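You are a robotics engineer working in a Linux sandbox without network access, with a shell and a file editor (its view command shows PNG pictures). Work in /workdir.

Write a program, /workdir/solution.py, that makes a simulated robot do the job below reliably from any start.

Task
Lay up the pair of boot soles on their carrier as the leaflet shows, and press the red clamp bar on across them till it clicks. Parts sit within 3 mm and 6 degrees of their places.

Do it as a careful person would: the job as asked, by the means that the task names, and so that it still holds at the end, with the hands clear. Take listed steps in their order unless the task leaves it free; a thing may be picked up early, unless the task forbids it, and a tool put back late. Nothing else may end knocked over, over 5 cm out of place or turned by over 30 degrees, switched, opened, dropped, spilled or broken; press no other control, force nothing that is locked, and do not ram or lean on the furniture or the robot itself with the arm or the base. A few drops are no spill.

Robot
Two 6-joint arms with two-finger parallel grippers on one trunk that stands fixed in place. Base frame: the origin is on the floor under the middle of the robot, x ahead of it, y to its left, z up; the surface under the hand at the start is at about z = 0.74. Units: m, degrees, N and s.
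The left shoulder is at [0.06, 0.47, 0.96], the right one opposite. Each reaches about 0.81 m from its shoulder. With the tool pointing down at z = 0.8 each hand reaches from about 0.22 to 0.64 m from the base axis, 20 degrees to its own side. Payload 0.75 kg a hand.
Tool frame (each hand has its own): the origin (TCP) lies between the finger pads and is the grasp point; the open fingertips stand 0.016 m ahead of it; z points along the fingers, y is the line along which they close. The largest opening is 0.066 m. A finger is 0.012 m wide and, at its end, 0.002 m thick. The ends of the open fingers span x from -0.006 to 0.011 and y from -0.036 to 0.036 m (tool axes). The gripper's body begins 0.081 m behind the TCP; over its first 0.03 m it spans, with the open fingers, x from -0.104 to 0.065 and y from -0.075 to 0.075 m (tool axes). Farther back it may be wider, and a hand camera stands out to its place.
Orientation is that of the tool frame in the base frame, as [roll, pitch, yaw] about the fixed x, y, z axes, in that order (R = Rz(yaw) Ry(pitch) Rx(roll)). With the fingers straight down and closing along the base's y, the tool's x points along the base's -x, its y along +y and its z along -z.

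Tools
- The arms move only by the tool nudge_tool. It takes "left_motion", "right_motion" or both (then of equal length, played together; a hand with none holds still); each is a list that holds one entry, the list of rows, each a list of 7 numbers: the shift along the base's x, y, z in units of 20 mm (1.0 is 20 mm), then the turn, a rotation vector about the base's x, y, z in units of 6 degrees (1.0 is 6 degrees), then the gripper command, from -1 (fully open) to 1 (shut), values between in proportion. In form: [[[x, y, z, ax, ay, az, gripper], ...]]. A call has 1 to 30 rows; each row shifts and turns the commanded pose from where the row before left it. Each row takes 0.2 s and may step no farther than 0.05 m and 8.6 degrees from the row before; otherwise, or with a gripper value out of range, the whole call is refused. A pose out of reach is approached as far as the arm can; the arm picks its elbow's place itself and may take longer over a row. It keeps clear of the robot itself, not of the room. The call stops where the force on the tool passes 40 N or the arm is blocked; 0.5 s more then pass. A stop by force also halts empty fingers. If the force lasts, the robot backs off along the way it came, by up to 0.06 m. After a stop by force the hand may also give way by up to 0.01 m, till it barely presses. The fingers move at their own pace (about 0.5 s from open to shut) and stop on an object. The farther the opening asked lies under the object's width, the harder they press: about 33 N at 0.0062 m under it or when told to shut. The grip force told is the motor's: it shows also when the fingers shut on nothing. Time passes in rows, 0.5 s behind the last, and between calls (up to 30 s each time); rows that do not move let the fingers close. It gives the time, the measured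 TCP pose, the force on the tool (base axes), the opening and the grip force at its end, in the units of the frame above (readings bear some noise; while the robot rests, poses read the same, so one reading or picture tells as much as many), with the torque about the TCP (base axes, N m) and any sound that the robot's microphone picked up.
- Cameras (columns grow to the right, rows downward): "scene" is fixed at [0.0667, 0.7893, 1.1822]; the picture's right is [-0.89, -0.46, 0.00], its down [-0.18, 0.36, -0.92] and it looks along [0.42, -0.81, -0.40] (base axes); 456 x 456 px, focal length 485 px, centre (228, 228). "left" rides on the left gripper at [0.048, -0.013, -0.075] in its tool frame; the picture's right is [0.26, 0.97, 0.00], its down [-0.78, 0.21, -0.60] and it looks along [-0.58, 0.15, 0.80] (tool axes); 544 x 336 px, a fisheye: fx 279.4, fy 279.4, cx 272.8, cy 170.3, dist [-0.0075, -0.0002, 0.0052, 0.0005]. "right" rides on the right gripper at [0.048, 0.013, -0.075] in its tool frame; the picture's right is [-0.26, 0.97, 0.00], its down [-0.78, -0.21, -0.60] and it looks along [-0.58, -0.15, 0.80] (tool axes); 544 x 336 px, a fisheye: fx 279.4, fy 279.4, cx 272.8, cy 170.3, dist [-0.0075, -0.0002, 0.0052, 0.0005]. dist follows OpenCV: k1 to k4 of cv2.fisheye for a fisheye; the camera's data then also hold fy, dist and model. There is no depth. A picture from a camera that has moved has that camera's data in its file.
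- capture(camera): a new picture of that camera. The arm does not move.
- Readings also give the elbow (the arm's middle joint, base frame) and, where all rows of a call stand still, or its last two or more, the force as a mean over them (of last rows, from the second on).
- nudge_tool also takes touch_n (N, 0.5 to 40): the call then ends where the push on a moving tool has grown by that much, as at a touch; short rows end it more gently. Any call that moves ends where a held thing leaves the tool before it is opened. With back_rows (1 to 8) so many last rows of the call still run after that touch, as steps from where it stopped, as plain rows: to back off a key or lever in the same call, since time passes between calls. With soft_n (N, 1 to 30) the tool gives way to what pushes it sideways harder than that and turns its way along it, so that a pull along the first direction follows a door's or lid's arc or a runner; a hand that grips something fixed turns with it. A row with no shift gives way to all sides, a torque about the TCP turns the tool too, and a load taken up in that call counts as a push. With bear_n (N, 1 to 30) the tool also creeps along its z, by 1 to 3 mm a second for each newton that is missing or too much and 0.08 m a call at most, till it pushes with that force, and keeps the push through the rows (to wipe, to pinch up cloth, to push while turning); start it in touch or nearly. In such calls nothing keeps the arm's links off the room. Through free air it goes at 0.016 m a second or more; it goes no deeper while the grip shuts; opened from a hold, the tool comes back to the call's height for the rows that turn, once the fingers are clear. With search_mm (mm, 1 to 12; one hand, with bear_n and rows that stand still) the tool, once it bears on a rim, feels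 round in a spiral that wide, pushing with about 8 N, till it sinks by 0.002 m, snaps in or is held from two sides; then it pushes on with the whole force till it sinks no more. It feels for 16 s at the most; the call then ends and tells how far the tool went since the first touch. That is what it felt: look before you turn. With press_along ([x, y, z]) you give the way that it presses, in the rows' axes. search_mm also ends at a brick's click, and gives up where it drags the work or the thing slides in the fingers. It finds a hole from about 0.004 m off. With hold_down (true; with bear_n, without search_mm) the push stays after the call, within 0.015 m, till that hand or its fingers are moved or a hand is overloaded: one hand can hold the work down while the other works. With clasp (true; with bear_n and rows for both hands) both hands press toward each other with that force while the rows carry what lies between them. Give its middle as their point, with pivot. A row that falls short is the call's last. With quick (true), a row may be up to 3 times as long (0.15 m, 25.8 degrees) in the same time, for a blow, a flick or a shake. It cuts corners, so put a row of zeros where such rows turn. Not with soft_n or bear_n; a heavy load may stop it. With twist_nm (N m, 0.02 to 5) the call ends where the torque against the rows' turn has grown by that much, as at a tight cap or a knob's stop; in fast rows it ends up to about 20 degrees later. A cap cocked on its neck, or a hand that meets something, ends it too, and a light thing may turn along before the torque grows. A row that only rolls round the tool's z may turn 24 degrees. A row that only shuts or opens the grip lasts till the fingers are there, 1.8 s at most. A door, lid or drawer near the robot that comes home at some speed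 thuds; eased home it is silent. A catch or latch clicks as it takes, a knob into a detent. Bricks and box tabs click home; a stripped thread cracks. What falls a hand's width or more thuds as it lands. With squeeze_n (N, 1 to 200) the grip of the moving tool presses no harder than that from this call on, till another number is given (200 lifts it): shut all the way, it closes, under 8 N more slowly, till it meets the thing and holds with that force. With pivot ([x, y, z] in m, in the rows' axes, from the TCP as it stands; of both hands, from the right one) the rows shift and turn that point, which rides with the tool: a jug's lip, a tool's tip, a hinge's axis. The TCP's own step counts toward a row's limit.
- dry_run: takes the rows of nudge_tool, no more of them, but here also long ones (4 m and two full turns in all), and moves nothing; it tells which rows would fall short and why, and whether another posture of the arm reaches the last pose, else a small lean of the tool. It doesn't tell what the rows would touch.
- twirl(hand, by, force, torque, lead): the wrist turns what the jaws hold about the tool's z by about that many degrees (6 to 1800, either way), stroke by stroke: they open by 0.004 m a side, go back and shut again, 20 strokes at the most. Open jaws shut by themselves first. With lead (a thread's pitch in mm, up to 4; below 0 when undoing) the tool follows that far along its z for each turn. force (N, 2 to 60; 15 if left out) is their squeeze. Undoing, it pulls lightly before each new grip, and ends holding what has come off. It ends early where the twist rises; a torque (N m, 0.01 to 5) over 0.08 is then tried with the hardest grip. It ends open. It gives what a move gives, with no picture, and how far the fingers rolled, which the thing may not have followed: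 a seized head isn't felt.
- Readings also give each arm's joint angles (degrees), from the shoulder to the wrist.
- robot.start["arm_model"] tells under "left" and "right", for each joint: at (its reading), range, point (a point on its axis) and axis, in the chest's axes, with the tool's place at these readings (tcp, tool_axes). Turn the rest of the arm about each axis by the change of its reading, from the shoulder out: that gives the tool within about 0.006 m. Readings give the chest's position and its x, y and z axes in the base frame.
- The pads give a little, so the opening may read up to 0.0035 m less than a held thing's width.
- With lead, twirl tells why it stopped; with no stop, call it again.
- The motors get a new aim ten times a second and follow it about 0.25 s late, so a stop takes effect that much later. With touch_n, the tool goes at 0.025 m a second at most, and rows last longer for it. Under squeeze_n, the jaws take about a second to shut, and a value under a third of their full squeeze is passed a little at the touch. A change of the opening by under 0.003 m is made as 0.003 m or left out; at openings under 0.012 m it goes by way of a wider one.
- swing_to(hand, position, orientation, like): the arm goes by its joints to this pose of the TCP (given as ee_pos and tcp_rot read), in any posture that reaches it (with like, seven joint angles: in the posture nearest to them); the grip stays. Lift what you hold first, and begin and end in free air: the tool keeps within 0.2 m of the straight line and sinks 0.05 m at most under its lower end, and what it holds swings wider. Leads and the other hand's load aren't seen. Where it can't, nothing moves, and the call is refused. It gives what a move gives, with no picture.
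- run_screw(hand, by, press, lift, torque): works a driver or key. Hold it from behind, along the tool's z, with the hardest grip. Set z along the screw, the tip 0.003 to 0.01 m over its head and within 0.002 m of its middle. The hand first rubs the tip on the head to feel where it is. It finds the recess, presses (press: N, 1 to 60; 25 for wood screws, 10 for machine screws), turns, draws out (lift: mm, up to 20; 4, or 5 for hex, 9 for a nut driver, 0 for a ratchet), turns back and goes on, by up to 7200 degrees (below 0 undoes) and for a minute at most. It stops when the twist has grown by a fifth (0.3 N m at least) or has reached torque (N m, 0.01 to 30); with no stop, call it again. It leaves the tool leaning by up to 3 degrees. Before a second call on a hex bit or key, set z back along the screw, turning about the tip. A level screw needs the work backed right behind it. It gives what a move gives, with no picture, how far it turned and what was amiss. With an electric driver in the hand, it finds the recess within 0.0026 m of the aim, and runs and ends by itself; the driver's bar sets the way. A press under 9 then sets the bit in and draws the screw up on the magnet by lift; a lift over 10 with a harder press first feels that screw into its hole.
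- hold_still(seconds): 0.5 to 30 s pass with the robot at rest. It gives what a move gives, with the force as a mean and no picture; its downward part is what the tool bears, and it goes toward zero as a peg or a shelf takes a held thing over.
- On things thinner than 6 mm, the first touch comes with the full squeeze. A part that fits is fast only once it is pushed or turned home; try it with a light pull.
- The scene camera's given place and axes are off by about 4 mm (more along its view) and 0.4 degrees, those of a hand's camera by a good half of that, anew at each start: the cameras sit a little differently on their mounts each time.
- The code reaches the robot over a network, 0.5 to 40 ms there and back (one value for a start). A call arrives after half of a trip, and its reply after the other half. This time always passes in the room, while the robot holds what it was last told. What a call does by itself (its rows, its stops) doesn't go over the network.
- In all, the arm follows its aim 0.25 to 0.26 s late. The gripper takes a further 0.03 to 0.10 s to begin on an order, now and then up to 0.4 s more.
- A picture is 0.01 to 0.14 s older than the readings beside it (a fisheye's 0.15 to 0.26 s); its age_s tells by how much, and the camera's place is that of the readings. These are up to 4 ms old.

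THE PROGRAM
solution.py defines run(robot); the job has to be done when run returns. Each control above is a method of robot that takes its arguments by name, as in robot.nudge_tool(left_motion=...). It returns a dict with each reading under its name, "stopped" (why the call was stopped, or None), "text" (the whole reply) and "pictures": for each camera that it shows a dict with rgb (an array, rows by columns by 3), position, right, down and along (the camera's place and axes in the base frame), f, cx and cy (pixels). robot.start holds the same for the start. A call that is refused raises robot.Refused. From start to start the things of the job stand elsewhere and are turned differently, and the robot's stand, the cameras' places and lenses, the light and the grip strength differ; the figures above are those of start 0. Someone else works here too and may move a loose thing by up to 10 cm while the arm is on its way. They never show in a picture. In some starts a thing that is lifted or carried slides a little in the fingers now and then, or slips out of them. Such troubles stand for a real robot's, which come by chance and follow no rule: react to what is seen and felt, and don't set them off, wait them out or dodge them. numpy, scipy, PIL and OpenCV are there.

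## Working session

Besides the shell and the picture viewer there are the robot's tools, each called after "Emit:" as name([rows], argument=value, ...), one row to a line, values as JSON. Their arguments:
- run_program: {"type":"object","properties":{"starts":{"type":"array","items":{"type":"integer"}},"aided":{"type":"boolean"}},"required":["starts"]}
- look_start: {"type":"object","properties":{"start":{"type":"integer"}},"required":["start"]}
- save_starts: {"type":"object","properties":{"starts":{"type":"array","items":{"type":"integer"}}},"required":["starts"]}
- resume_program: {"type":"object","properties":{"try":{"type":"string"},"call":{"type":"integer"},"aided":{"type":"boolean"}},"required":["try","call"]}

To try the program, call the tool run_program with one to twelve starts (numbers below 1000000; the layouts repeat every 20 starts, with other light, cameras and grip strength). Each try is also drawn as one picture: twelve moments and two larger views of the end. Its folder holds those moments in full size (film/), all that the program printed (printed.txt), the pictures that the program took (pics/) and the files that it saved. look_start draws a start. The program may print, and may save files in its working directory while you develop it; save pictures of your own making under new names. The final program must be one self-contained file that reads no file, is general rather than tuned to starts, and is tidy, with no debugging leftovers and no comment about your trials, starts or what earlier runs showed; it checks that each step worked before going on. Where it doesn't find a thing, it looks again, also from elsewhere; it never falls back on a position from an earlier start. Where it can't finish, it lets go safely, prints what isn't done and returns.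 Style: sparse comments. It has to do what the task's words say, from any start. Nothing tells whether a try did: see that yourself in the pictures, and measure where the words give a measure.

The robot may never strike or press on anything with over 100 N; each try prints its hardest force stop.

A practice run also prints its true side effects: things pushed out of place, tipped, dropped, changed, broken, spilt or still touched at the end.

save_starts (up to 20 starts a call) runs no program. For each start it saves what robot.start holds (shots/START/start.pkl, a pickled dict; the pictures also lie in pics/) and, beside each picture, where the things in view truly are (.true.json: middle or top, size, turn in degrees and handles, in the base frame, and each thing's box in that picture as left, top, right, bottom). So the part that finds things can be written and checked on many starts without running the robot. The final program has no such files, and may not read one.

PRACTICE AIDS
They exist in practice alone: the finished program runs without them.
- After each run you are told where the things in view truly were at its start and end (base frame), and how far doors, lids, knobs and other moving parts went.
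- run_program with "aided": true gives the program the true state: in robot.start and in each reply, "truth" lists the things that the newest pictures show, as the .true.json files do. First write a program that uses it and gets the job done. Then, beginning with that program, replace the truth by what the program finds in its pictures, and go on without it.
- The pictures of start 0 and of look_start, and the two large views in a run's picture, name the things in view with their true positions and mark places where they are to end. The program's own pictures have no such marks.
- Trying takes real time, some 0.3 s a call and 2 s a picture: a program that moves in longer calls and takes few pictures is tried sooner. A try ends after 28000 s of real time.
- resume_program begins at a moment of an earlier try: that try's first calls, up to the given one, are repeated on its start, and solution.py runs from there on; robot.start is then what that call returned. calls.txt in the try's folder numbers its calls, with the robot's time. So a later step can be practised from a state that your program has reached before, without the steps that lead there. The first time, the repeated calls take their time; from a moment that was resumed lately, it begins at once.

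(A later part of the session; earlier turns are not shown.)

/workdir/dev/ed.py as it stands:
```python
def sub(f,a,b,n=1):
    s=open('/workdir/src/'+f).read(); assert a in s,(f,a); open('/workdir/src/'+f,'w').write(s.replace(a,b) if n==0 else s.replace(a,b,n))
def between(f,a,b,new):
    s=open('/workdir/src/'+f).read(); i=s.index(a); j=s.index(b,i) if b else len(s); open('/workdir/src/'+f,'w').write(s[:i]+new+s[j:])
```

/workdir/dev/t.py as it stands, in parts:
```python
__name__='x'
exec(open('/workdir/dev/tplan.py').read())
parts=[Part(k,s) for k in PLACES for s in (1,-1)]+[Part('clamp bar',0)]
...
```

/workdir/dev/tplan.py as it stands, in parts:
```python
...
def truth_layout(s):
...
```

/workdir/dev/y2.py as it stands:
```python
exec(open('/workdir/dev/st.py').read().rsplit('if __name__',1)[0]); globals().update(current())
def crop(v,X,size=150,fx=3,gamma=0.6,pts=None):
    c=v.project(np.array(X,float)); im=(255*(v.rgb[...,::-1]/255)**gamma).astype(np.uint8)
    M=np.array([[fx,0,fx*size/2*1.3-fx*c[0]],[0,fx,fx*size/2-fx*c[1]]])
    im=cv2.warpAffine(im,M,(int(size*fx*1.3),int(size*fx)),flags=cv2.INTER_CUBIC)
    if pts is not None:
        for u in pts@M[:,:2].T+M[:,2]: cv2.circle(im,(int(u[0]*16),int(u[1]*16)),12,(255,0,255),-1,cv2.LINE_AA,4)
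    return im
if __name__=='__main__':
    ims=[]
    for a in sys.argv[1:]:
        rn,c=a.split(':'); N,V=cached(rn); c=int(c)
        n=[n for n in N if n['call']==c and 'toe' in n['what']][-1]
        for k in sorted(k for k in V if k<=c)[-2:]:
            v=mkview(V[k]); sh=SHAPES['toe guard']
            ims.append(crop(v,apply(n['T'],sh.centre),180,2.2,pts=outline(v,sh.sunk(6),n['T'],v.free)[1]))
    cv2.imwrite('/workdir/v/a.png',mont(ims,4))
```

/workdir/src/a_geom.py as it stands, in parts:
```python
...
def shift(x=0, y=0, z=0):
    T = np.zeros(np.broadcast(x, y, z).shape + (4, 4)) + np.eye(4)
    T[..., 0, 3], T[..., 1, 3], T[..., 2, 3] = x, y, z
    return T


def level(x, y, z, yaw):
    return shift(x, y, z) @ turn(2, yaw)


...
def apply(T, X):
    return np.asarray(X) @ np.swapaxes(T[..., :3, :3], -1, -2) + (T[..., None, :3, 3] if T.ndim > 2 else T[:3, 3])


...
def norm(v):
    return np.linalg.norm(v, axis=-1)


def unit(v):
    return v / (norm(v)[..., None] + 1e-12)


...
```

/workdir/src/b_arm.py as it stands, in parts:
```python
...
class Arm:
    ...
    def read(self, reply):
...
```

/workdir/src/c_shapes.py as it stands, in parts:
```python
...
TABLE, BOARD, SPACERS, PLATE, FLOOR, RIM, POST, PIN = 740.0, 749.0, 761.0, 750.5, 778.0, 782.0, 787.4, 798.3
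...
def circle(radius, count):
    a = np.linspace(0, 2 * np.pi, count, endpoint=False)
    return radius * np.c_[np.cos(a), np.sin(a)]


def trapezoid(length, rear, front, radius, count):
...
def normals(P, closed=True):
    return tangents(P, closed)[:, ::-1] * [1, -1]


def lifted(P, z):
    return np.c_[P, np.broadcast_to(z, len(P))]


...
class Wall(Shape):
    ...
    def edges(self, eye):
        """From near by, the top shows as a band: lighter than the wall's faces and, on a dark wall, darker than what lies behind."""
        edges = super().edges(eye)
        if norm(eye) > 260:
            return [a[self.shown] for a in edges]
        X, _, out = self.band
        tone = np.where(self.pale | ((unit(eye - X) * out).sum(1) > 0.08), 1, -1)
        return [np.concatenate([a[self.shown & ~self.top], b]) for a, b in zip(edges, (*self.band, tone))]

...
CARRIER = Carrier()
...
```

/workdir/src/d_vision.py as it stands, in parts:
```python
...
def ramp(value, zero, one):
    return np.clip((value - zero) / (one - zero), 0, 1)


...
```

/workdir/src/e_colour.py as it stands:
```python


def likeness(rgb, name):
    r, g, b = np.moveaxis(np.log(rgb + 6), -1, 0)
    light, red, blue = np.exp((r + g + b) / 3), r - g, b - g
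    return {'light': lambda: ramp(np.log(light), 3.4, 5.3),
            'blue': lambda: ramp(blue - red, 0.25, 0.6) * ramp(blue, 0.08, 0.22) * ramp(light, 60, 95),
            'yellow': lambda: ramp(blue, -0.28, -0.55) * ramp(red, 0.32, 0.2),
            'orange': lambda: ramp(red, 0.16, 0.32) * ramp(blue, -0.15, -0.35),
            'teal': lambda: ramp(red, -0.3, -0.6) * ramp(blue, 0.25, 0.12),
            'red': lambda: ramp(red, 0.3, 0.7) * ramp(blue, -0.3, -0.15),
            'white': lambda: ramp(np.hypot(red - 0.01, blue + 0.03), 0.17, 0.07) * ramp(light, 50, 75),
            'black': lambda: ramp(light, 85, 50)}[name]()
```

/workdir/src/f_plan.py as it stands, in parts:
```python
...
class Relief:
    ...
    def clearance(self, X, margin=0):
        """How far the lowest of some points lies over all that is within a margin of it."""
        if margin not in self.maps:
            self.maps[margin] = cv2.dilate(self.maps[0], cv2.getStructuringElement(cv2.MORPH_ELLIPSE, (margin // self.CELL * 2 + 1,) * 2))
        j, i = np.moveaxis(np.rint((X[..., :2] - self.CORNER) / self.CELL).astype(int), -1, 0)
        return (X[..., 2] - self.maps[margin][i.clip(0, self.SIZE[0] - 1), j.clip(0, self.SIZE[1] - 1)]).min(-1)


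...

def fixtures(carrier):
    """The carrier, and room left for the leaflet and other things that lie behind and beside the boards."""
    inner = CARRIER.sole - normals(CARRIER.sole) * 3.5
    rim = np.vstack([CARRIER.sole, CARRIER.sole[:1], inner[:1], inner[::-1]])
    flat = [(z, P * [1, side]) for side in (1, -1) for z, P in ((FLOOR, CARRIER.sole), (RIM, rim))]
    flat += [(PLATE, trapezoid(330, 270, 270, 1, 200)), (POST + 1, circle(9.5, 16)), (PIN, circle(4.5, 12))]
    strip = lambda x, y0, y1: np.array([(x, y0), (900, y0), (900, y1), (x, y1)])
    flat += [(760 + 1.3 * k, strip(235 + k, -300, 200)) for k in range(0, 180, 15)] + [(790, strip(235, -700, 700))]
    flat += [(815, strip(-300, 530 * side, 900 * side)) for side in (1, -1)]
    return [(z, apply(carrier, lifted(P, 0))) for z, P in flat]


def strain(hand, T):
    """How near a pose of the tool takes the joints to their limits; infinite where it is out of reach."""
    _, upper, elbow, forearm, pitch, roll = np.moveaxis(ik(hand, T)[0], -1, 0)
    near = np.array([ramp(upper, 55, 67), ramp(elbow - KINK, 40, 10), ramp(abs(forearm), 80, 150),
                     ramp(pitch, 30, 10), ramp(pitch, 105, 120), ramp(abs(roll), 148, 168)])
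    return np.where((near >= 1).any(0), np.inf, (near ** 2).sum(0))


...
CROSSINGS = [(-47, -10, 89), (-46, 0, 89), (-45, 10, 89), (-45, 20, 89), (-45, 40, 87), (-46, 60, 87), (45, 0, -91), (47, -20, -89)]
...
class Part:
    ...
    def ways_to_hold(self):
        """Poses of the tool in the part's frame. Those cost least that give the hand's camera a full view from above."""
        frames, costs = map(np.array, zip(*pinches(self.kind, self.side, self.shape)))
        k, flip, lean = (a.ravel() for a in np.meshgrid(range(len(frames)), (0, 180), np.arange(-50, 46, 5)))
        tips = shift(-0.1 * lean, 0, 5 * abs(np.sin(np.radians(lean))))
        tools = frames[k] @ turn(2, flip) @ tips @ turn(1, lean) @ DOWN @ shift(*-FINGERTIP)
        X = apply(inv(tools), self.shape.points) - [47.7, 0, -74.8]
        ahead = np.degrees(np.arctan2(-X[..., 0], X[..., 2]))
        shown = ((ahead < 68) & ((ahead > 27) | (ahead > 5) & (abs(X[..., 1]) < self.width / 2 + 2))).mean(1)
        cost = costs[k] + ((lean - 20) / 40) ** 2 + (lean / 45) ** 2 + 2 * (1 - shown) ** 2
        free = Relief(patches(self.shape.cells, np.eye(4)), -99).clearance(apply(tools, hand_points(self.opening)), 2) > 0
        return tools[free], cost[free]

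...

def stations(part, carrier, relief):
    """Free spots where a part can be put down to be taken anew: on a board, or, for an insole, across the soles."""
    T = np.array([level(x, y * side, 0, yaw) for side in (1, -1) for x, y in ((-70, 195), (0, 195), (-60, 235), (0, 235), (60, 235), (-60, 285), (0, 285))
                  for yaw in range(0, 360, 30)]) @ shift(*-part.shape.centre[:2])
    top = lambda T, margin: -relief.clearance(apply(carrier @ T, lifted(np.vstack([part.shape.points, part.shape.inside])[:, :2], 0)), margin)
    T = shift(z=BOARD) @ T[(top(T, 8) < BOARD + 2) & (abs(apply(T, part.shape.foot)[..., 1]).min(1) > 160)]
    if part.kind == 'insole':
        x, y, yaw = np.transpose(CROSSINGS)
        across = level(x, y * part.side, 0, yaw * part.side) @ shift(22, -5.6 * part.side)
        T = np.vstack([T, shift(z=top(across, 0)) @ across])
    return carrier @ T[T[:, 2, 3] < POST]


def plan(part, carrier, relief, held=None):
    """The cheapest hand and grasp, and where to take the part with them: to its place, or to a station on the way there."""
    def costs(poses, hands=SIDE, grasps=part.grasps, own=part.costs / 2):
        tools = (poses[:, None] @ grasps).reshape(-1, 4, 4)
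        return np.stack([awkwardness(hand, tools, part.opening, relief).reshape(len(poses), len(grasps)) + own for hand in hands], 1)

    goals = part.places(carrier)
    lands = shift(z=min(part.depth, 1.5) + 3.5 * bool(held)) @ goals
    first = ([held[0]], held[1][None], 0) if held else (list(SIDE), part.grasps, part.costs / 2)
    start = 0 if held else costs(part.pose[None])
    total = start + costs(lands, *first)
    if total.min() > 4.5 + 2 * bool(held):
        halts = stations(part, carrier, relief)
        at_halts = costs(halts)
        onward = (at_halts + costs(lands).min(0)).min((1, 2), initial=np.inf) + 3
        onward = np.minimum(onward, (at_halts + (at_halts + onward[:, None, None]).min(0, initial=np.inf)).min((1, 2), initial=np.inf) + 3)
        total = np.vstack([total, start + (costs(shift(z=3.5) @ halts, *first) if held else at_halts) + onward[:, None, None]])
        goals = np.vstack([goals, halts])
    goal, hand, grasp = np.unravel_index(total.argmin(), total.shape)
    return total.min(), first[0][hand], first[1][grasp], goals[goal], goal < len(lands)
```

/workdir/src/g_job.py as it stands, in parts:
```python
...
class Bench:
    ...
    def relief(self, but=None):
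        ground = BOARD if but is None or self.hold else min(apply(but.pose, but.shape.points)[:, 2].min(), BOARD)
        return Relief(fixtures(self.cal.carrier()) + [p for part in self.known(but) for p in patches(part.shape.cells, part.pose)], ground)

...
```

View /workdir/v/a.png

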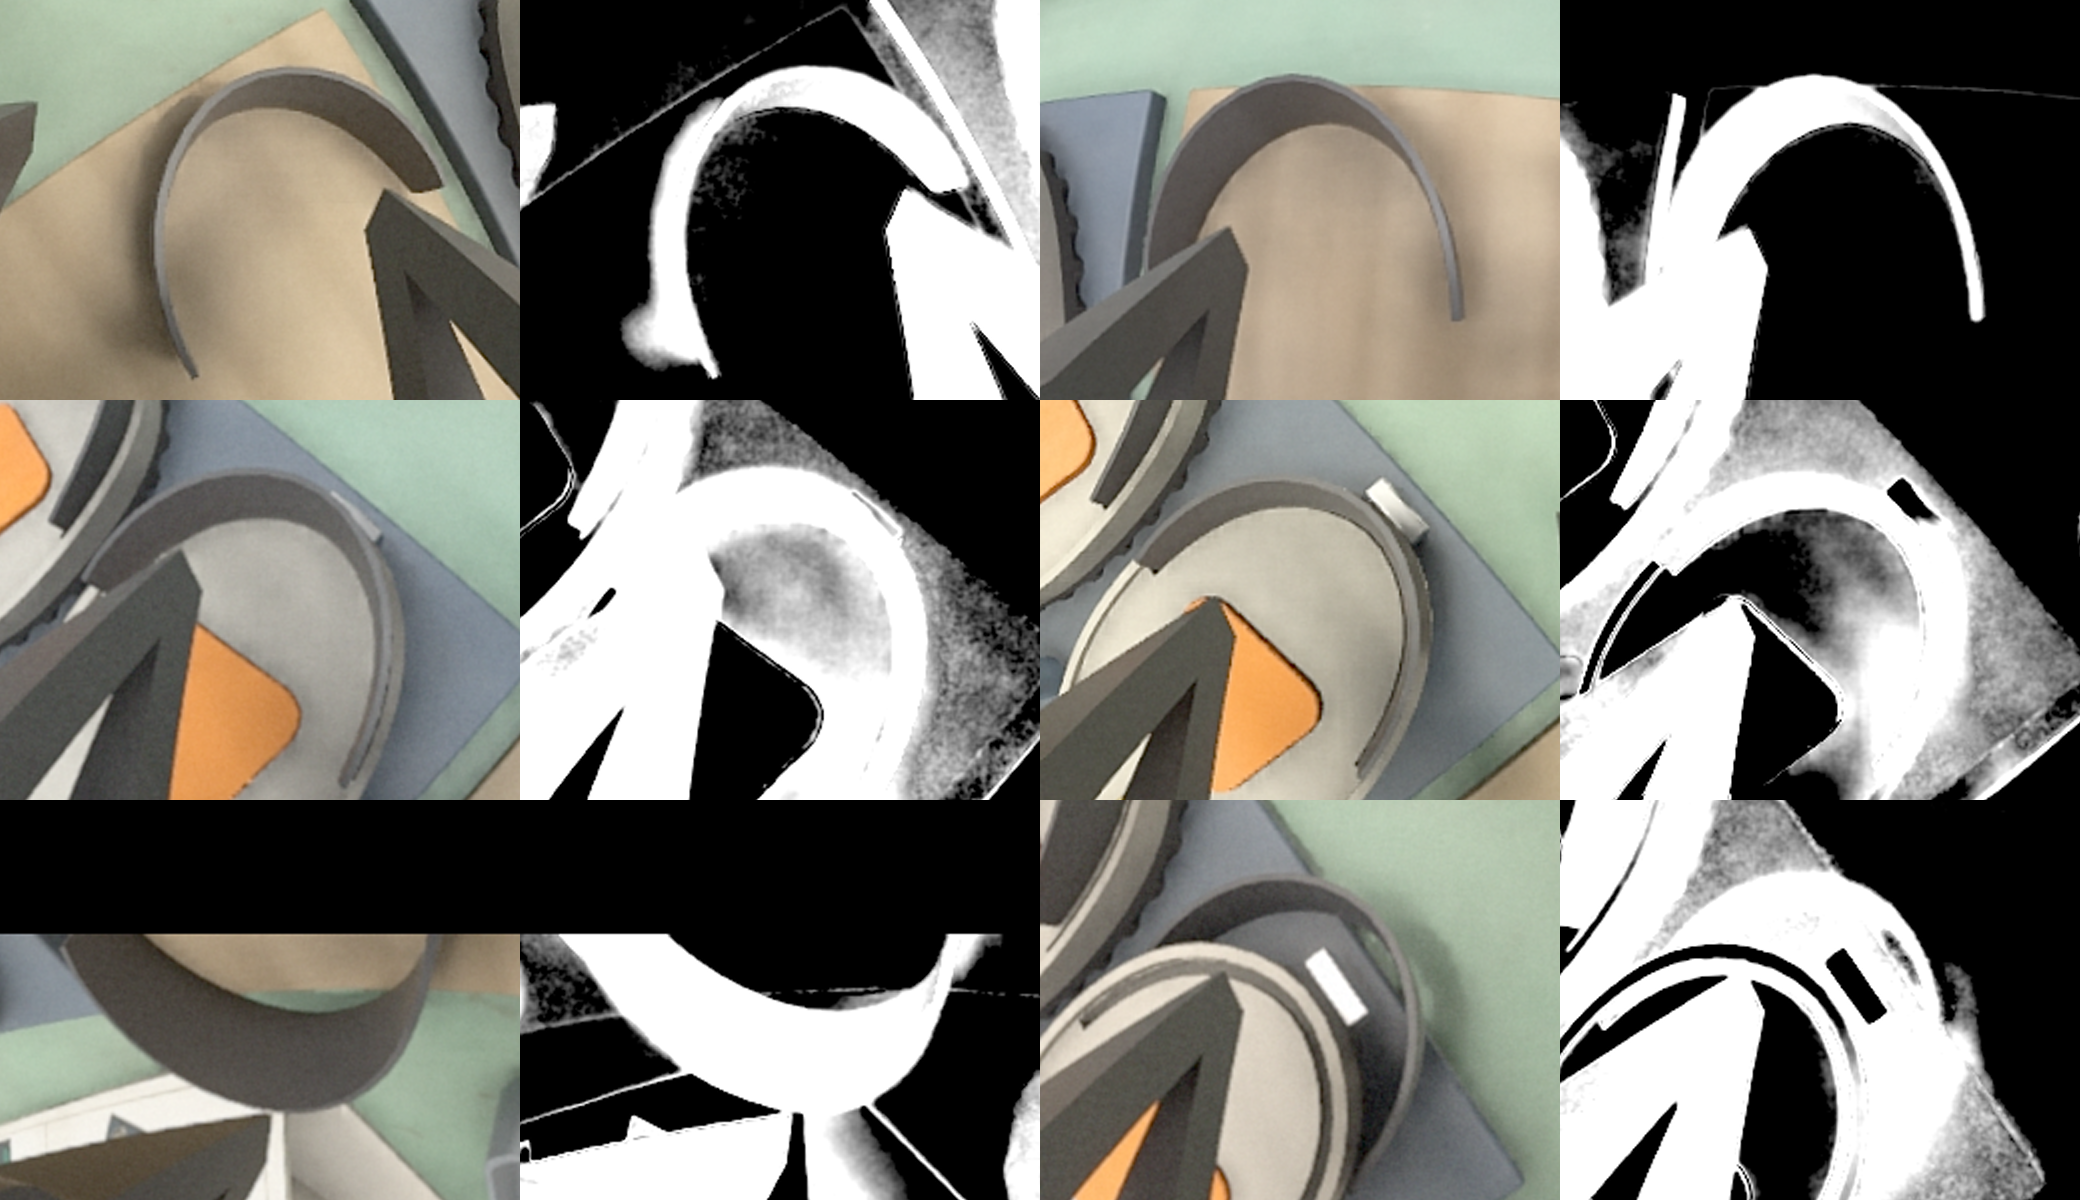

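```bash
cd /workdir && cp -r src /tmp/src_c5 && python3 - <<'E'
exec(open('/workdir/dev/ed.py').read())
sub('e_colour.py',"'black': lambda: ramp(light, 85, 50)}","'black': lambda: np.maximum(ramp(np.hypot(red + 0.01, blue - 0.02), 0.22, 0.08) * ramp(light, 190, 80), ramp(light, 60, 35))}")
sub('c_shapes.py',"tone = np.where(self.pale | ((unit(eye - X) * out).sum(1) > 0.08), 1, -1)","tone = self.pale | ((unit(eye - X) * out).sum(1) > 0.08)")
E
python3 dev/x4.py v; python3 dev/y8.py 'toe guard'
```

```text
0 278 w0.83 z 749.0 [0.1 0.8 0.2] 0
0 338 w0.81 z 749.0 [-1.4 -0.5  1.6] 0
0 356 w0.63 z 772.0 [-8.7  8.6 12.5] 0
3 269 w0.84 z 749.0 [-3.  -2.3  1.7] 0
3 297 w0.87 z 749.0 [-0.9  0.3  0.7] 0
3 321 w0.61 z 772.0 [-5.9 -2.7  8. ] 0
5 214 w0.65 z 749.0 [-4.   0.5  2.9] 0
5 232 w0.77 z 772.0 [-4.5  5.   6.7] 0
5 252 w0.77 z 736.0 [  5.5 -12.5  -0.7] 18
5 273 w0.70 z 772.0 [-6.3  5.5  8.3] 0
5 321 w0.62 z 778.0 [-5.8 -2.8  3.2] 0
7 203 w0.84 z 749.0 [0.2 1.  0.7] 0
7 233 w0.75 z 772.0 [0.6 1.4 0.2] 0
7 258 w0.44 z 772.0 [  1.4 -10.4  -5.7] 8
7 277 w0.76 z 740.0 [-1.4 -6.4 -1.1] 8
7 295 w0.85 z 749.0 [-1.8 -1.1  1.4] 0
7 313 w0.66 z 772.0 [-7.  -0.9  4.3] 0
8 321 w0.72 z 749.0 [-2.6 -2.   3. ] 0
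8 323 w0.75 z 749.0 [-0.8 -0.2  1.5] 0
8 369 w0.72 z 778.0 [-1.6 -0.9  0.9] 0
8 415 w0.59 z 778.0 [-6.1 -3.5  5.1] 0
8 462 w0.78 z 749.0 [-1.9 -1.3  2.2] 0
14 268 w0.69 z 749.0 [-0.6  0.1  1.2] 0
14 270 w0.77 z 749.0 [0.5 1.5 1. ] 0
14 317 w0.64 z 778.0 [-0.4  2.2  2.6] 0
14 347 w0.75 z 772.0 [-2.  -1.4  1.2] 0
14 405 w0.85 z 749.0 [-1.  -0.2  1.5] 0
board 15 med [-0.99 -0.22  1.35  0.    0.78] rms [2.24 3.78 1.63]
sole 12 med [-5.14 -0.88  3.76  1.    0.65] rms [5.   4.8  5.99]
toe guard lost 0 share [0.69 0.8 ]
   pos 60 median [-0.71 -0.26 -0.99 -0.12  0.12] rms [2.42 1.1  1.66 0.97 0.93]
   neg 39 median [-1.11  2.32  1.17  2.93 -0.7 ] rms [2.38 4.35 2.7  4.8  2.86]
```

```bash
cd /workdir && python3 dev/y8.py 'toe guard' v
```

```text
start0 283 l l 35  0.85[ -0.5  -0.6  -5.   -1.3  -3.5 -10.6]
      287 0.81 [ 1.5 -0.7 -1.8 -0.7  0. ] t4
      291 0.78 [ 1.6 -0.  -0.5  0.2  0.7] t2
      315 0.85 [-0.9  0.1 -0.8 -0.5  0.4] t5
start0 343 r r 35  0.83[ 1.6  1.6  5.5 -1.7 -3.2  1.8]
      347 0.78 [-0.8 -0.4 -1.9 -0.7  0.1] t3
start0 361 r r 35  0.75[-0.5  0.5 -1.9  0.   0.3  2.9]
      365 0.76 [-1.4  1.1 -3.6  0.6  0.8] t3
start3 274 l l 20  0.84[-1.  -0.7  1.9 -0.1  0.  -0.4]
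      278 0.46/0.73 [-2.  -0.6  0.6  0.5  0.1] t0
      282 0.75 [-1.8 -2.  -0.7 -0.4 -0.8] t2
      286 0.82 [-1.9 -1.4 -0.3  0.4 -0.8] t3
start3 302 r r 35  0.87[-3.5  0.7  0.1  0.6 -4.3 -1.6]
      306 0.85 [-0.7  0.5 -2.6 -0.5  0.3] t3
      310 0.79 [-1.1  0.6 -2.1 -0.5  0.6] t3
start3 326 r l 40  0.85[ 2.6 -1.   3.3  1.2  1.4 -3.8]
      330 0.85 [-3.5 -1.2 -2.3 -1.  -0.5] t3
      334 0.82 [-1.8 -2.6 -2.3 -1.1 -0.8] t3
      354 0.80 [-1.8 -2.  -2.3 -0.9 -0.6] t3
start5 219 l l 25  0.83[-1.2 -0.7 -0.8 -0.7 -0.   0.5]
      223 0.79 [-0.5 -0.6 -0.9  0.1 -0.2] t3
start5 237 l l 25  0.69[-2.3 -0.7  0.5 -0.4  0.3 -2.7]
      241 0.77 [-0.9 -1.  -0.5 -2.  -0.5] t2
start5 257 r r 40  0.75[-4.   0.5 -5.8  1.7 -1.8 -2.1]
      261 0.76 [ 0.4 -0.7 -0.1 -0.4  0.1] t1
start5 278 r l 35  0.85[-0.4 -0.6 -4.1 -1.7 -0.1 -3.7]
      282 0.88 [-0.4  0.7 -0.6  0.7 -0.2] t3
      286 0.81 [ 0.8 -0.  -1.5  0.9 -0. ] t3
      310 0.87 [ 0.9 -0.7  0.8  1.3 -0.7] t2
start5 326 r r 45  0.80[-0.4  0.9  0.1 -0.2  0.3  1.4]
      330 0.79 [-0.2 -1.5  0.4 -0.4 -0.1] t3
start7 208 l l 30  0.83[-0.6 -1.   2.1  1.5 -2.8 -8. ]
      212 0.85 [-0.4 -0.7 -0.4  0.2  0.6] t2
      216 0.83 [-0.5 -0.3 -1.4 -0.3  1.1] t3
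      224 0.81 [-0.5  1.1  0.4  0.1  1.2] t1
start7 238 l l 30  0.69[  0.8  -0.9   5.2   2.2   2.8 -12.1]
start7 263 l l 30  0.67[ 0.9 -0.9  1.8  0.3 -3.  -9.8]
      267 0.69 [-1.3 -0.2 -1.5 -5.  -0.1] t3
start7 282 r r 15  0.85[-0.9 -0.3 -0.7  0.7 -0.7  2.7]
start7 300 r r 25  0.86[ 0.2  0.9 -1.1  0.4 -4.2  5.3]
      304 0.81 [-1.7  1.  -2.8  0.6  0.6] t3
start7 318 r r 25  0.79[ 0.5  0.4 -0.   1.1  5.8  3.4]
start8 328 l l -40  0.78[ 0.1  1.2  0.5  1.2 -0.4  5.7]
      332 0.58/0.66 [-3.   2.   1.2  2.5  0.1] t2
      336 0.56/0.70 [-4.6  4.3  0.6  4.2 -0.3] t2
      360 0.76 [-4.3  5.7  0.2  4.4 -4. ] t5
start8 374 l l -40  0.79[-1.3  1.3 -0.1  0.8  7.9  4.9]
      378 0.59/0.71 [0.  4.8 1.2 3.5 0.2] t3
      382 0.63/0.74 [-0.7  4.8  1.   2.9  0.1] t3
      406 0.71 [-0.6  5.8  1.9  4.2 -2.8] t3
start8 420 l l -40  0.75[-0.1  0.6  1.6  0.3  0.4  0.1]
      424 0.49/0.71 [-1.3  1.4  0.6  1.9  3.1] t1
      428 0.72 [-1.2  1.7  1.1  3.   1.4] t2
      452 0.71 [-0.  -0.5  0.5  0.8 -0.7] t3
start8 467 r r -35  0.71[ 1.9 -0.7 -1.9 -1.5 -0.3 -4.5]
      471 0.58/0.71 [-1.8 -1.5  0.8 -2.7  1.2] t3
      475 0.39/0.68 [2.6 2.2 0.3 1.2 1.8] t4
      495 0.14/0.76 [ 0.9  7.6  9.2 11.   3. ] t0
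start14 275 l l -40  0.74[ 2.2  0.8 -1.6  1.5 -0.5  5. ]
      279 0.71 [-1.1  1.8  2.4  2.5 -0.6] t2
      283 0.62/0.70 [-1.7  1.7  1.9  2.8 -1.8] t3
      307 0.70 [-1.5  1.7  2.   2.7 -1.2] t3
start14 322 l r 35  0.80[-1.1  0.8 -5.3  0.4 -0.3  4.9]
      326 0.75 [-0.7  0.2 -1.4 -0.   0.8] t3
      330 0.77 [-0.6  0.7 -1.1 -0.2  0.5] t3
      338 0.66 [-0.1 -0.2 -1.5 -0.5 -1.7] t3
start14 352 l r 35  0.81[ -0.3   1.1   2.   -0.1 -12.7   2. ]
      356 0.69 [-6.  -0.6  1.7 -0.7  2.2] t1
      360 0.74 [-6.  -0.8  1.8 -0.8  1.6] t1
      384 0.75 [-5.5 -0.4  1.7 -0.8  1.9] t1
start14 410 r r 25  0.86[-1.5  0.8 -3.7  1.1 -4.2  2.3]
      414 0.74 [-1.6  0.9 -1.   0.7 -0.3] t2
      418 0.74 [-1.1  1.1 -0.7  0.2  0.6] t1
      442 0.73 [ 0.7  2.1 -3.2  1.6  3.4] t4
start14 485 r r 30  0.57/0.55[  1.5  -0.1  -9.6  -0.5  -0.7 -16.7]
start14 550 r r 35  0.81[-2.   0.5  6.2 -0.8 -3.6 10.7]
toe guard lost 0 share [0.69 0.8 ]
   pos 60 median [-0.71 -0.26 -0.99 -0.12  0.12] rms [2.42 1.1  1.66 0.97 0.93]
   neg 39 median [-1.11  2.32  1.17  2.93 -0.7 ] rms [2.38 4.35 2.7  4.8  2.86]
```

```bash
cd /workdir && ls -d */ && ls tries 2>/dev/null | tail -12; cat dev/n.sh; for r in 018_start* ; do :; done; for d in $(ls -d tries/01[89]_* 2>/dev/null); do echo == $d; grep -h -B4 "left the tool" $d/notes.txt $d/*/notes.txt 2>/dev/null | grep -E "TEXT|plan|shut|put" | cut -c1-150; done
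```

```text
dev/
pics/
runs/
shots/
src/
start0/
v/
#!/bin/bash
# n.sh run [pattern] : condensed notes
grep -v ' carrier sh\| held sh\| shut \| put \| at  ' /workdir/runs/$1/notes.txt | awk -v a=${2:-37} -v b=${3:-9999} '$1+0>=a && $1+0<=b' | sed 's/ t[0-9]* / /; s/  */ /g; s/\[ /[/' | cut -c1-${4:-110}
```

```bash
cd /workdir && cat dev/st.py dev/tplan.py dev/y1.py
```

```text
"""replay; cache the notes with views and the truth"""
exec(open('/workdir/dev/replay.py').read().split("if __name__")[0])
import os
def cached(rn):
    f=f'/tmp/cache_{rn}.pkl'
    if os.path.exists(f): return pickle.load(open(f,'rb'))
    out=[]; log=pickle.load(open(f'/workdir/runs/{rn}/log.pkl','rb')); views={}
    def patch(G):
        old=G['note']
        def note(what,view,fit,shape,free,data):
            job=G['job']; k=job.robot.k; h=job.hold
            out.append(dict(call=k,what=what,data=data if what!='TROUBLE' else str(data),T=fit and fit.T,share=fit and fit.share,truth=log[k][2].get('truth',[]),C=job.cal.carrier(),
                part=h and h.part.name,pose=h and h.part.pose,grasp=h and h.grasp,hand=view.hand if view else h and h.hand,viewT=view and view.T,tool=view and job.cal.tool(view.hand,view.q)))
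        G['note']=note
        pic=G['Job'].picture
        def picture(s,hand):
            v=pic(s,hand); views[s.robot.k]=v; return v
        G['Job'].picture=picture
    replay(rn,patch=patch)
    V={k:{a:(b.astype(np.uint8) if a=='rgb' else {} if a=='likeness' else b) for a,b in v.__dict__.items()} for k,v in views.items()}
    pickle.dump((out,V),open(f,'wb')); return out,V
def current():
    G={}; exec(''.join(open(f).read() for f in sorted(glob.glob('/workdir/src/[a-y]_*.py'))),G); G['note']=lambda *a:None; G.pop('run'); return G
def mkview(d):
    v=View.__new__(View); v.__dict__=dict(d,rgb=d['rgb'].astype(np.float32),likeness={}); return v
if __name__=='__main__':
    for rn in sys.argv[1:]: cached(rn)
exec(open('/workdir/dev/lib.py').read())
def truth_layout(s):
    tr={}
    for f in glob.glob(f'/workdir/shots/{s}/**/*.true.json',recursive=True):
        d=json.load(open(f)); d=d if isinstance(d,list) else d.get('things',d)
        for t in d: tr[(t['name'],tuple(t['centre']))]=t
    c=[t for t in tr.values() if t['name']=='sole carrier'][0]; C=shift(c['centre'][0]*1000,c['centre'][1]*1000,0); out={}
    for t in tr.values():
        n=KIND.get(t['name'],t['name'])
        if n not in SHAPES: continue
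        p=np.array(t['centre'])*1000; side='left ' if p[1]>C[1,3] else 'right '
        yaw=t['yaw']+90+(180 if n=='heel counter' else 0)+(-90 if n=='clamp bar' else 0)
        T=level(*p,yaw)@shift(*-SHAPES[n].centre); T[2,3]=SPACERS if 'insole' in n else BOARD
        out[n if 'insole' in n or 'bar' in n else side+n]=T
    return C,out
def lean(g): return np.degrees(np.arctan2(g[2,0],-g[2,2]))
if __name__=='__main__':
  parts=[Part(k,s) for k in PLACES for s in (1,-1)]+[Part('clamp bar',0)]
  print([len(p.grasps) for p in parts],len(hand_points(20)))
  for s in map(int,sys.argv[1:]):
    C,tr=truth_layout(s); o=[]; t=time.time()
    for p in parts: p.pose=tr.get(p.name)
    for p in parts:
        if p.pose is None: o.append('?'); p.pose=C@p.place; continue
        R=Relief(fixtures(C)+[x for q in parts if q is not p and q.pose is not None for x in patches(q.shape.cells,q.pose)],BOARD); w=''
        for k in range(4):
            c,h,g,goal,final=plan(p,C,R)
            if k==0: w='%.1f'%c
            if not np.isfinite(c): break
            w+='%s%.0f'%(h[0],lean(g)); p.pose=goal
            if final: break
        o.append(w); p.pose=C@p.place
    print(s,C[:2,3].astype(int),' '.join(o),'%.0fs'%(time.time()-t),flush=True)
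exec(open('/workdir/dev/st.py').read().rsplit('if __name__',1)[0]); globals().update(current())
kind=sys.argv[1]
for rn in sys.argv[2:]:
    N,V=cached(rn); print(rn)
    for i,n in enumerate(N):
        if n['what']=='inspect' and kind in N[i-1]['what']:
            m=N[i-1]; sh=SHAPES.get(m['what']) or SHAPES[kind]; c=apply(m['T'],sh.centre)
            ts=[t for t in m['truth'] if kind in t['name']]
            t=min(ts,key=lambda t:norm(np.array(t['centre'])*1000-c))
            car=[t for t in m['truth'] if 'carrier' in t['name']]
            s=''
            if car:
                C=level(*np.array(car[0]['centre'][:2])*1000,0,car[0]['yaw']); s=apply(inv(C),np.array(t['centre'])*1000),car[0]['yaw']
            print(n['call'],m['what'],n['data'],'|',t['yaw'],t['tilt'],t['foot_top_z'],s)
```

```bash
cd /workdir && ls runs | tail -14; cat > dev/z2.py <<'E'
import pickle,glob,sys,numpy as np
for d in sorted(glob.glob('/workdir/runs/01[6789]_start*')):
    try: L=pickle.load(open(d+'/log.pkl','rb'))
    except Exception: continue
    picks=0
    for i,(name,kw,r) in enumerate(L):
        if isinstance(r,dict) and r.get('stopped') and 'left the' in r['stopped']:
            h='left' if 'left_motion' in kw else 'right'
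            j=max(k for k in range(i) if L[k][0]=='nudge_tool' and h+'_motion' in L[k][1] and L[k][1][h+'_motion'][0][-1][6]<.99)+1
            p0=np.array(L[j][2][h+'_ee_pos'])*1000; p=np.array(r[h+'_ee_pos'])*1000
            t=min(L[j-3][2].get('truth') or L[j-4][2].get('truth') or [dict(name='?',centre=[0,0,0])],key=lambda t:np.linalg.norm(np.array(t['centre'])*1000-p0))
            print(d[14:],i,i-j,'dt %.1f'%(r['clock']-L[j][2]['clock']),t['name'],'open %.1f'%(L[j][2][h+'_finger_gap']*1000),'F',L[j][2][h+'_gripper_force'],(p-p0).round(),p.round(),r.get('heard'))
E
python3 dev/z2.py
```

```text
016_start7
017_start0
017_start14
017_start3
017_start7
018_start0
018_start3
018_start7
019_start0
019_start14
019_start3
019_start5
019_start7
019_start8
018_start3 90 1 dt 0.9 heel cushion open 34.8 F 32.9 [-1. -1. 11.] [433. 317. 780.] None
019_start0 128 3 dt 6.6 nylon shank open 17.0 F 33.0 [77. 70. 28.] [ 454. -253.  800.] None
019_start0 150 1 dt 1.4 nylon shank open 16.7 F 33.2 [ 1.  1. 25.] [ 446. -269.  798.] None
019_start14 620 4 dt 12.0 right insole open 56.0 F 32.7 [-137. -142.   72.] [323. 127. 848.] None
019_start3 453 25 dt 30.0 nylon shank open 55.7 F 31.2 [-1.  3.  4.] [461.  29. 806.] None
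019_start5 347 4 dt 12.4 left insole open 55.5 F 33.0 [-16. 346.  59.] [442.  40. 841.] None
019_start8 115 4 dt 13.5 nylon shank open 16.6 F 33.0 [ 42. 199.  47.] [ 529. -137.  818.] None
019_start8 543 1 dt 1.6 left insole open 56.0 F 33.1 [-0. -0. 24.] [512. 228. 794.] None
019_start8 566 1 dt 1.9 right insole open 55.7 F 33.2 [ 0. -0. 25.] [519. 377. 798.] None
```

```bash
cd /workdir && python3 - <<'E'
exec(open('/workdir/dev/ed.py').read())
sub('f_plan.py',"+ 2 * (1 - shown) ** 2\n","+ 2 * (1 - shown) ** 2\n        cost += 6 * ramp(lean, 10, -10) * (self.kind == 'toe guard')\n")
E
(python3 dev/tplan.py 0 1 2 3 4 5 6 7 8 9 > /tmp/tp0.txt &  python3 dev/tplan.py 10 11 12 13 14 15 16 17 18 19 > /tmp/tp1.txt; wait); cat /tmp/tp0.txt /tmp/tp1.txt
```

```text
[480, 480, 200, 200, 271, 271, 346, 346, 452, 452, 80, 80, 269] 519
0 [488   0] 0.1l10 0.1r10 0.1l10 0.8r10 0.7l25 0.8r25 0.5l10 0.5r10 1.6l35 1.6r35 6.7r-15l5 5.5l15r5 0.7r25 2s
1 [538 -50] 0.1l10 0.1r10 0.4l25 0.1r10 6.4l40 4.3r25r30 0.5l10 0.5r10 9.0l30l45 2.1r40 6.6r-0r35 9.5l45r-0 1.9r-20 5s
2 [488   0] 0.1l10 0.1r10 0.1l10 0.1r10 0.7l25 1.0r25 0.5l10 0.5r10 1.6l35 3.2r35 6.7r15l5 5.5l15r5 0.7r25 1s
3 [488 100] 0.1l10 0.1r10 0.1l10 2.6r35 0.1l10 6.9r-45 0.5l10 0.5r10 1.0l20 4.2r40 9.2r30l-0 1.2l-10 5.7r30 3s
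4 [488 -50] 0.1l10 0.1r10 0.2l15 inf 1.5l35 0.4r25 0.5l10 0.5r10 2.6l40 1.3r25 3.6r-20 6.3l30r-0 0.4r15 2s
5 [488  50] 0.1l10 0.1r10 0.1l10 0.2r15 0.4l25 1.5r35 0.5l10 0.5r10 1.2l25 2.6r40 7.3r30l5 3.8l-20 1.6r30 1s
6 [538  50] 0.1l10 0.1r10 0.1l10 2.1r20 1.5l30 6.9r-45 0.5l10 0.5r10 2.0l35 9.1r35r45 12.5r30l10 6.6l-0l35 6.9r10r40 5s
7 [438   0] 0.1l10 0.1r10 0.1l10 0.1r10 0.2l15 0.2r15 0.5l10 0.5r10 1.1l25 4.6r10r25 4.8r35 4.4l-5r-0 0.4r15 4s
8 [538   0] 0.1l10 0.1r10 0.2l15 0.2r15 2.3l35 2.3r35 0.5l10 0.5r10 3.2l40 3.2r40 12.2r-20l30l10 11.1l25r20r10 5.1r5r35 2s
9 [488   0] 0.1l10 0.1r10 0.1l10 0.1r10 0.7l25 0.7r25 0.5l10 0.5r10 1.6l35 5.1r20r35 6.6r15l5 5.5l15r5 0.7r25 4s
[480, 480, 200, 200, 271, 271, 346, 346, 452, 452, 80, 80, 269] 519
10 [488  50] 0.1l10 0.1r10 0.1l10 0.2r15 0.4l25 1.5r35 0.5l10 0.5r10 1.2l25 5.9r15r45 7.3r30l5 3.8l-20 1.6r30 3s
11 [488   0] 0.1l10 0.1r10 0.1l10 0.1r10 0.7l25 2.6r25 0.5l10 0.5r10 1.6l35 5.3r25r35 6.7r-15l5 5.5l15r5 0.7r25 4s
12 [488   0] 0.1l10 0.1r10 0.1l10 0.1r10 0.7l25 0.7r25 0.5l10 0.5r10 1.6l35 5.3r25r35 6.7r15l5 5.5l15r5 0.7r25 3s
13 [538   0] 0.1l10 0.1r10 0.2l15 0.2r15 2.5l35 1.8r35 0.5l10 0.5r10 3.2l40 7.4r25r45 12.0r20l30l10 11.1l25r20r10 4.6r-20 4s
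14 [ 488 -100] 0.1l10 0.1r10 0.7l30 0.1r10 4.4l15r35 0.1r10 0.5l10 0.5r10 5.7l40 1.0r20 1.2r-10 7.6l40r-0 0.3r10 5s
15 [488 100] 0.1l10 0.1r10 0.1l10 0.8r30 0.1l10 4.4r15l35 0.5l10 0.5r10 1.0l20 3.7r40 9.2r30l-0 1.2l-10 5.7r30 4s
16 [438 -50] 0.1l10 0.1r10 0.1l10 0.8r10 0.7l25 0.1r10 0.5l10 0.5r10 5.2l20l35 0.8r20 1.6r-10 5.1l20r-0 0.6r15 4s
17 [588 -50] 0.1l15 0.1r10 1.3l35 0.2r15 inf 4.7r-40 0.5l10 0.5r10 inf 6.6r45 inf inf 6.2r-25 6s
18 [538  50] 0.1l10 0.1r10 0.1l10 0.7r20 1.2l35 4.5r40 0.5l10 0.5r10 2.0l35 8.9r40r45 12.4r30l10 6.6l-0l35 7.2r10r40 5s
19 [488 -50] 0.1l10 0.1r10 0.3l10 0.1r10 1.5l35 0.4r25 0.5l10 0.5r10 2.6l40 4.9r25r25 3.8r-20 6.3l30r-0 0.8r10 3s
```

```bash
cd /workdir && python3 - <<'E'
exec(open('/workdir/dev/ed.py').read())
between('f_plan.py',"def fixtures(carrier):","def strain(",'''def fixtures(carrier, desk):
    """The carrier, and room left for the leaflet and other things that lie behind and beside the boards."""
    inner = CARRIER.sole - normals(CARRIER.sole) * 3.5
    rim = np.vstack([CARRIER.sole, CARRIER.sole[:1], inner[:1], inner[::-1]])
    own = [(z, P * [1, side]) for side in (1, -1) for z, P in ((FLOOR, CARRIER.sole), (RIM, rim))]
    own += [(PLATE, trapezoid(330, 270, 270, 1, 200)), (POST + 1, circle(9.5, 16)), (PIN, circle(4.5, 12))]
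    strip = lambda x, y0, y1: np.array([(x, y0), (900, y0), (900, y1), (x, y1)])
    others = [(760 + 1.3 * k, strip(235 + k, -300, 200)) for k in range(0, 180, 15)] + [(790, strip(235, -700, 700))]
    others += [(815, strip(-300, 530 * side, 900 * side)) for side in (1, -1)]
    return [(z, apply(T, lifted(P, 0))) for T, flat in ((carrier, own), (desk, others)) for z, P in flat]


''')
between('f_plan.py',"def stations(","def plan(",'''def stations(part, carrier, desk, relief):
    """Free spots where a part can be put down to be taken anew: on a board, or, for an insole, across the soles."""
    T = np.array([level(x, y * side, 0, yaw) for side in (1, -1) for x, y in ((-70, 195), (0, 195), (-60, 235), (0, 235), (60, 235), (-60, 285), (0, 285))
                  for yaw in range(0, 360, 30)]) @ shift(*-part.shape.centre[:2])
    top = lambda T, margin: -relief.clearance(apply(T, lifted(np.vstack([part.shape.points, part.shape.inside])[:, :2], 0)), margin)
    T = shift(z=BOARD) @ desk @ T[(top(desk @ T, 8) < BOARD + 2) & (abs(apply(T, part.shape.foot)[..., 1]).min(1) > 160)]
    if part.kind == 'insole':
        x, y, yaw = np.transpose(CROSSINGS)
        across = carrier @ level(x, y * part.side, 0, yaw * part.side) @ shift(22, -5.6 * part.side)
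        T = np.vstack([T, shift(z=top(across, 0)) @ across])
    return T[T[:, 2, 3] < POST]


''')
sub('f_plan.py',"def plan(part, carrier, relief, held=None):","def plan(part, carrier, desk, relief, held=None):")
sub('f_plan.py',"stations(part, carrier, relief)\n        at","stations(part, carrier, desk, relief)\n        at")
E
python3 - <<'E'
s=open('/workdir/dev/tplan.py').read()
s=s.replace("for s in map(int,sys.argv[1:]):\n    C,tr=truth_layout(s);","for a in sys.argv[1:]:\n    s,pull=map(int,(a+':0').split(':')[:2]); D,tr=truth_layout(s); C=shift(-pull)@D;").replace("fixtures(C)","fixtures(C,D)").replace("plan(p,C,R)","plan(p,C,D,R)")
open('/workdir/dev/tplan.py','w').write(s)
E
(python3 dev/tplan.py 1:25 1:40 6:25 6:40 8:25 8:40 > /tmp/tp0.txt &  python3 dev/tplan.py 17:30 17:40 17:60 17:90 3:30 14:30 0:30 > /tmp/tp1.txt; wait); cat /tmp/tp0.txt /tmp/tp1.txt; ls shots/17 shots/17/pics shots/4/pics
```

```text
[480, 480, 200, 200, 271, 271, 346, 346, 452, 452, 80, 80, 269] 519
1 [513 -50] 0.1l10 0.1r10 0.2l20 0.1r10 4.3l35 2.1r30 0.5l10 0.5r10 7.8l35l40 1.9r35 5.4r-25 6.2l25r5 0.8r15 4s
1 [498 -50] 0.1l10 0.1r10 0.2l20 0.1r10 1.8l35 0.8r30 0.5l10 0.5r10 7.5l35l40 1.9r35 4.2r-20 6.5l30r-0 0.5r15 3s
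6 [513  50] 0.1l10 0.1r10 0.1l10 2.0r15 0.7l25 4.6r-40 0.5l10 0.5r10 1.6l35 8.5r35r40 8.4r30l-10 5.4l-25 5.6r10r40 5s
6 [498  50] 0.1l10 0.1r10 0.1l10 1.9r20 0.6l20 3.3r30 0.5l10 0.5r10 1.3l30 8.2r35r40 7.7r30l5 4.2l-20 4.2r25 3s
8 [513   0] 0.1l10 0.1r10 0.1l10 0.1r10 1.0l30 1.9r35 0.5l10 0.5r10 2.3l40 2.5r40 11.1r-20l10l10 8.7l25r-0 3.7r25 1s
8 [498   0] 0.1l10 0.1r10 0.1l10 0.1r10 0.9l30 1.5r30 0.5l10 0.5r10 1.9l40 2.5r40 7.7r-25l-0 6.3l25r-0 3.4r-25 1s
[480, 480, 200, 200, 271, 271, 346, 346, 452, 452, 80, 80, 269] 519
17 [558 -50] 0.1l10 0.1r10 0.7l30 0.1r10 14.3l25l-50 2.8r-30 0.5l10 0.5r10 13.1l45l45 2.8r40 8.4r-0r45 13.1l40r20r10 2.9r-20 6s
17 [548 -50] 0.1l10 0.1r10 0.6l30 0.1r10 8.8l-50 2.5r-30 0.5l10 0.5r10 11.9l45l45 2.5r40 7.3r-0r35 12.3l45r-0 2.3r-20 4s
17 [528 -50] 0.1l10 0.1r10 0.3l25 0.1r10 5.3l-45 1.4r25 0.5l10 0.5r10 7.0l45 2.4r40 6.2r-0r35 8.3l40r-0 1.6r-20 4s
17 [498 -50] 0.1l10 0.1r10 0.2l15 0.1r10 3.7l-40 0.7r25 0.5l10 0.5r10 5.9l45 2.6r40 3.4r-25 6.1l30r-0 1.0r-10 3s
3 [458 100] 0.1l10 0.1r10 0.1l10 2.5r35 0.1l10 4.6r-45 0.5l10 0.5r5 0.8l20 2.8r35 7.9r30l-0 0.7l-5 4.0r30 3s
14 [ 458 -100] 0.1l10 0.1r10 0.4l25 0.1r10 2.3l40 0.1r10 0.5l5 0.5r10 3.7l40 0.8r20 0.8r-5 6.5l40r-0 0.3r10 2s
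0 [458   0] 0.1l10 0.1r10 0.1l10 0.8r10 0.4l25 0.4r25 0.5l10 0.5r10 1.3l30 1.3r30 5.4r-10l-0 4.5l-10r-0 0.5r15 2s
shots/17:
pics
start.pkl

shots/17/pics:
000_left.json
000_left.png
000_left.true.json
000_right.json
000_right.png
000_right.true.json
000_scene.json
000_scene.png
000_scene.true.json

shots/4/pics:
000_left.json
000_left.png
000_left.true.json
000_right.json
000_right.png
000_right.true.json
000_scene.json
000_scene.png
000_scene.true.json
```

```bash
cd /workdir && python3 - <<'E'
import cv2,numpy as np
ims=[cv2.resize(cv2.imread(f'shots/{s}/pics/000_scene.png'),None,fx=2,fy=2,interpolation=cv2.INTER_CUBIC)[250:800] for s in (4,17)]
ims2=[cv2.resize(cv2.imread(f'shots/{s}/pics/000_right.png'),(912,563),interpolation=cv2.INTER_CUBIC) for s in (4,17)]
cv2.imwrite('v/a.png',np.vstack([np.hstack(ims),np.hstack(ims2)]))
import json,glob
for s in (4,):
  seen=set()
  for f in glob.glob(f'shots/{s}/pics/*.true.json'):
    d=json.load(open(f)); d=d if isinstance(d,list) else d.get('things',d)
    for t in d:
        k=(t['name'],tuple(t['centre']))
        if k not in seen and t['centre'][1]<-.15 or 'carrier' in t['name'] and k not in seen: print({a:b for a,b in t.items() if a not in('box',)})
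        seen.add(k)
E
```

```text
{'name': 'sole carrier', 'centre': [0.488, -0.05, 0.769], 'size': [0.27, 0.33, 0.058], 'yaw': -90.0, 'tilt': 0, 'foot_top_z': [0.74, 0.798]}
{'name': 'left insole', 'centre': [0.5, -0.44, 0.763], 'size': [0.094, 0.281, 0.005], 'yaw': -93.0, 'tilt': 0, 'foot_top_z': [0.761, 0.766]}
{'name': 'heel counter', 'centre': [0.352, -0.256, 0.775], 'size': [0.078, 0.064, 0.052], 'yaw': 33.0, 'tilt': 0, 'foot_top_z': [0.749, 0.801]}
{'name': 'toe guard', 'centre': [0.661, -0.245, 0.765], 'size': [0.098, 0.06, 0.034], 'yaw': 177.0, 'tilt': 8, 'foot_top_z': [0.74, 0.789]}
{'name': 'heel cushion', 'centre': [0.479, -0.255, 0.754], 'size': [0.038, 0.038, 0.01], 'yaw': -93.0, 'tilt': 0, 'foot_top_z': [0.749, 0.759]}
{'name': 'nylon shank', 'centre': [0.534, -0.386, 0.754], 'size': [0.018, 0.09, 0.01], 'yaw': -93.0, 'tilt': 0, 'foot_top_z': [0.749, 0.759]}
{'name': 'forefoot pad', 'centre': [0.554, -0.263, 0.754], 'size': [0.056, 0.052, 0.01], 'yaw': -93.0, 'tilt': 0, 'foot_top_z': [0.749, 0.759]}
{'name': 'clamp bar', 'centre': [0.497, -0.513, 0.756], 'size': [0.21, 0.024, 0.014], 'yaw': 177.0, 'tilt': 0, 'foot_top_z': [0.749, 0.763]}
{'name': 'sole parts board', 'centre': [0.504, -0.371, 0.75], 'size': [0.32, 0.33, 0.021], 'yaw': -93.0, 'tilt': 0, 'foot_top_z': [0.74, 0.761]}
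```

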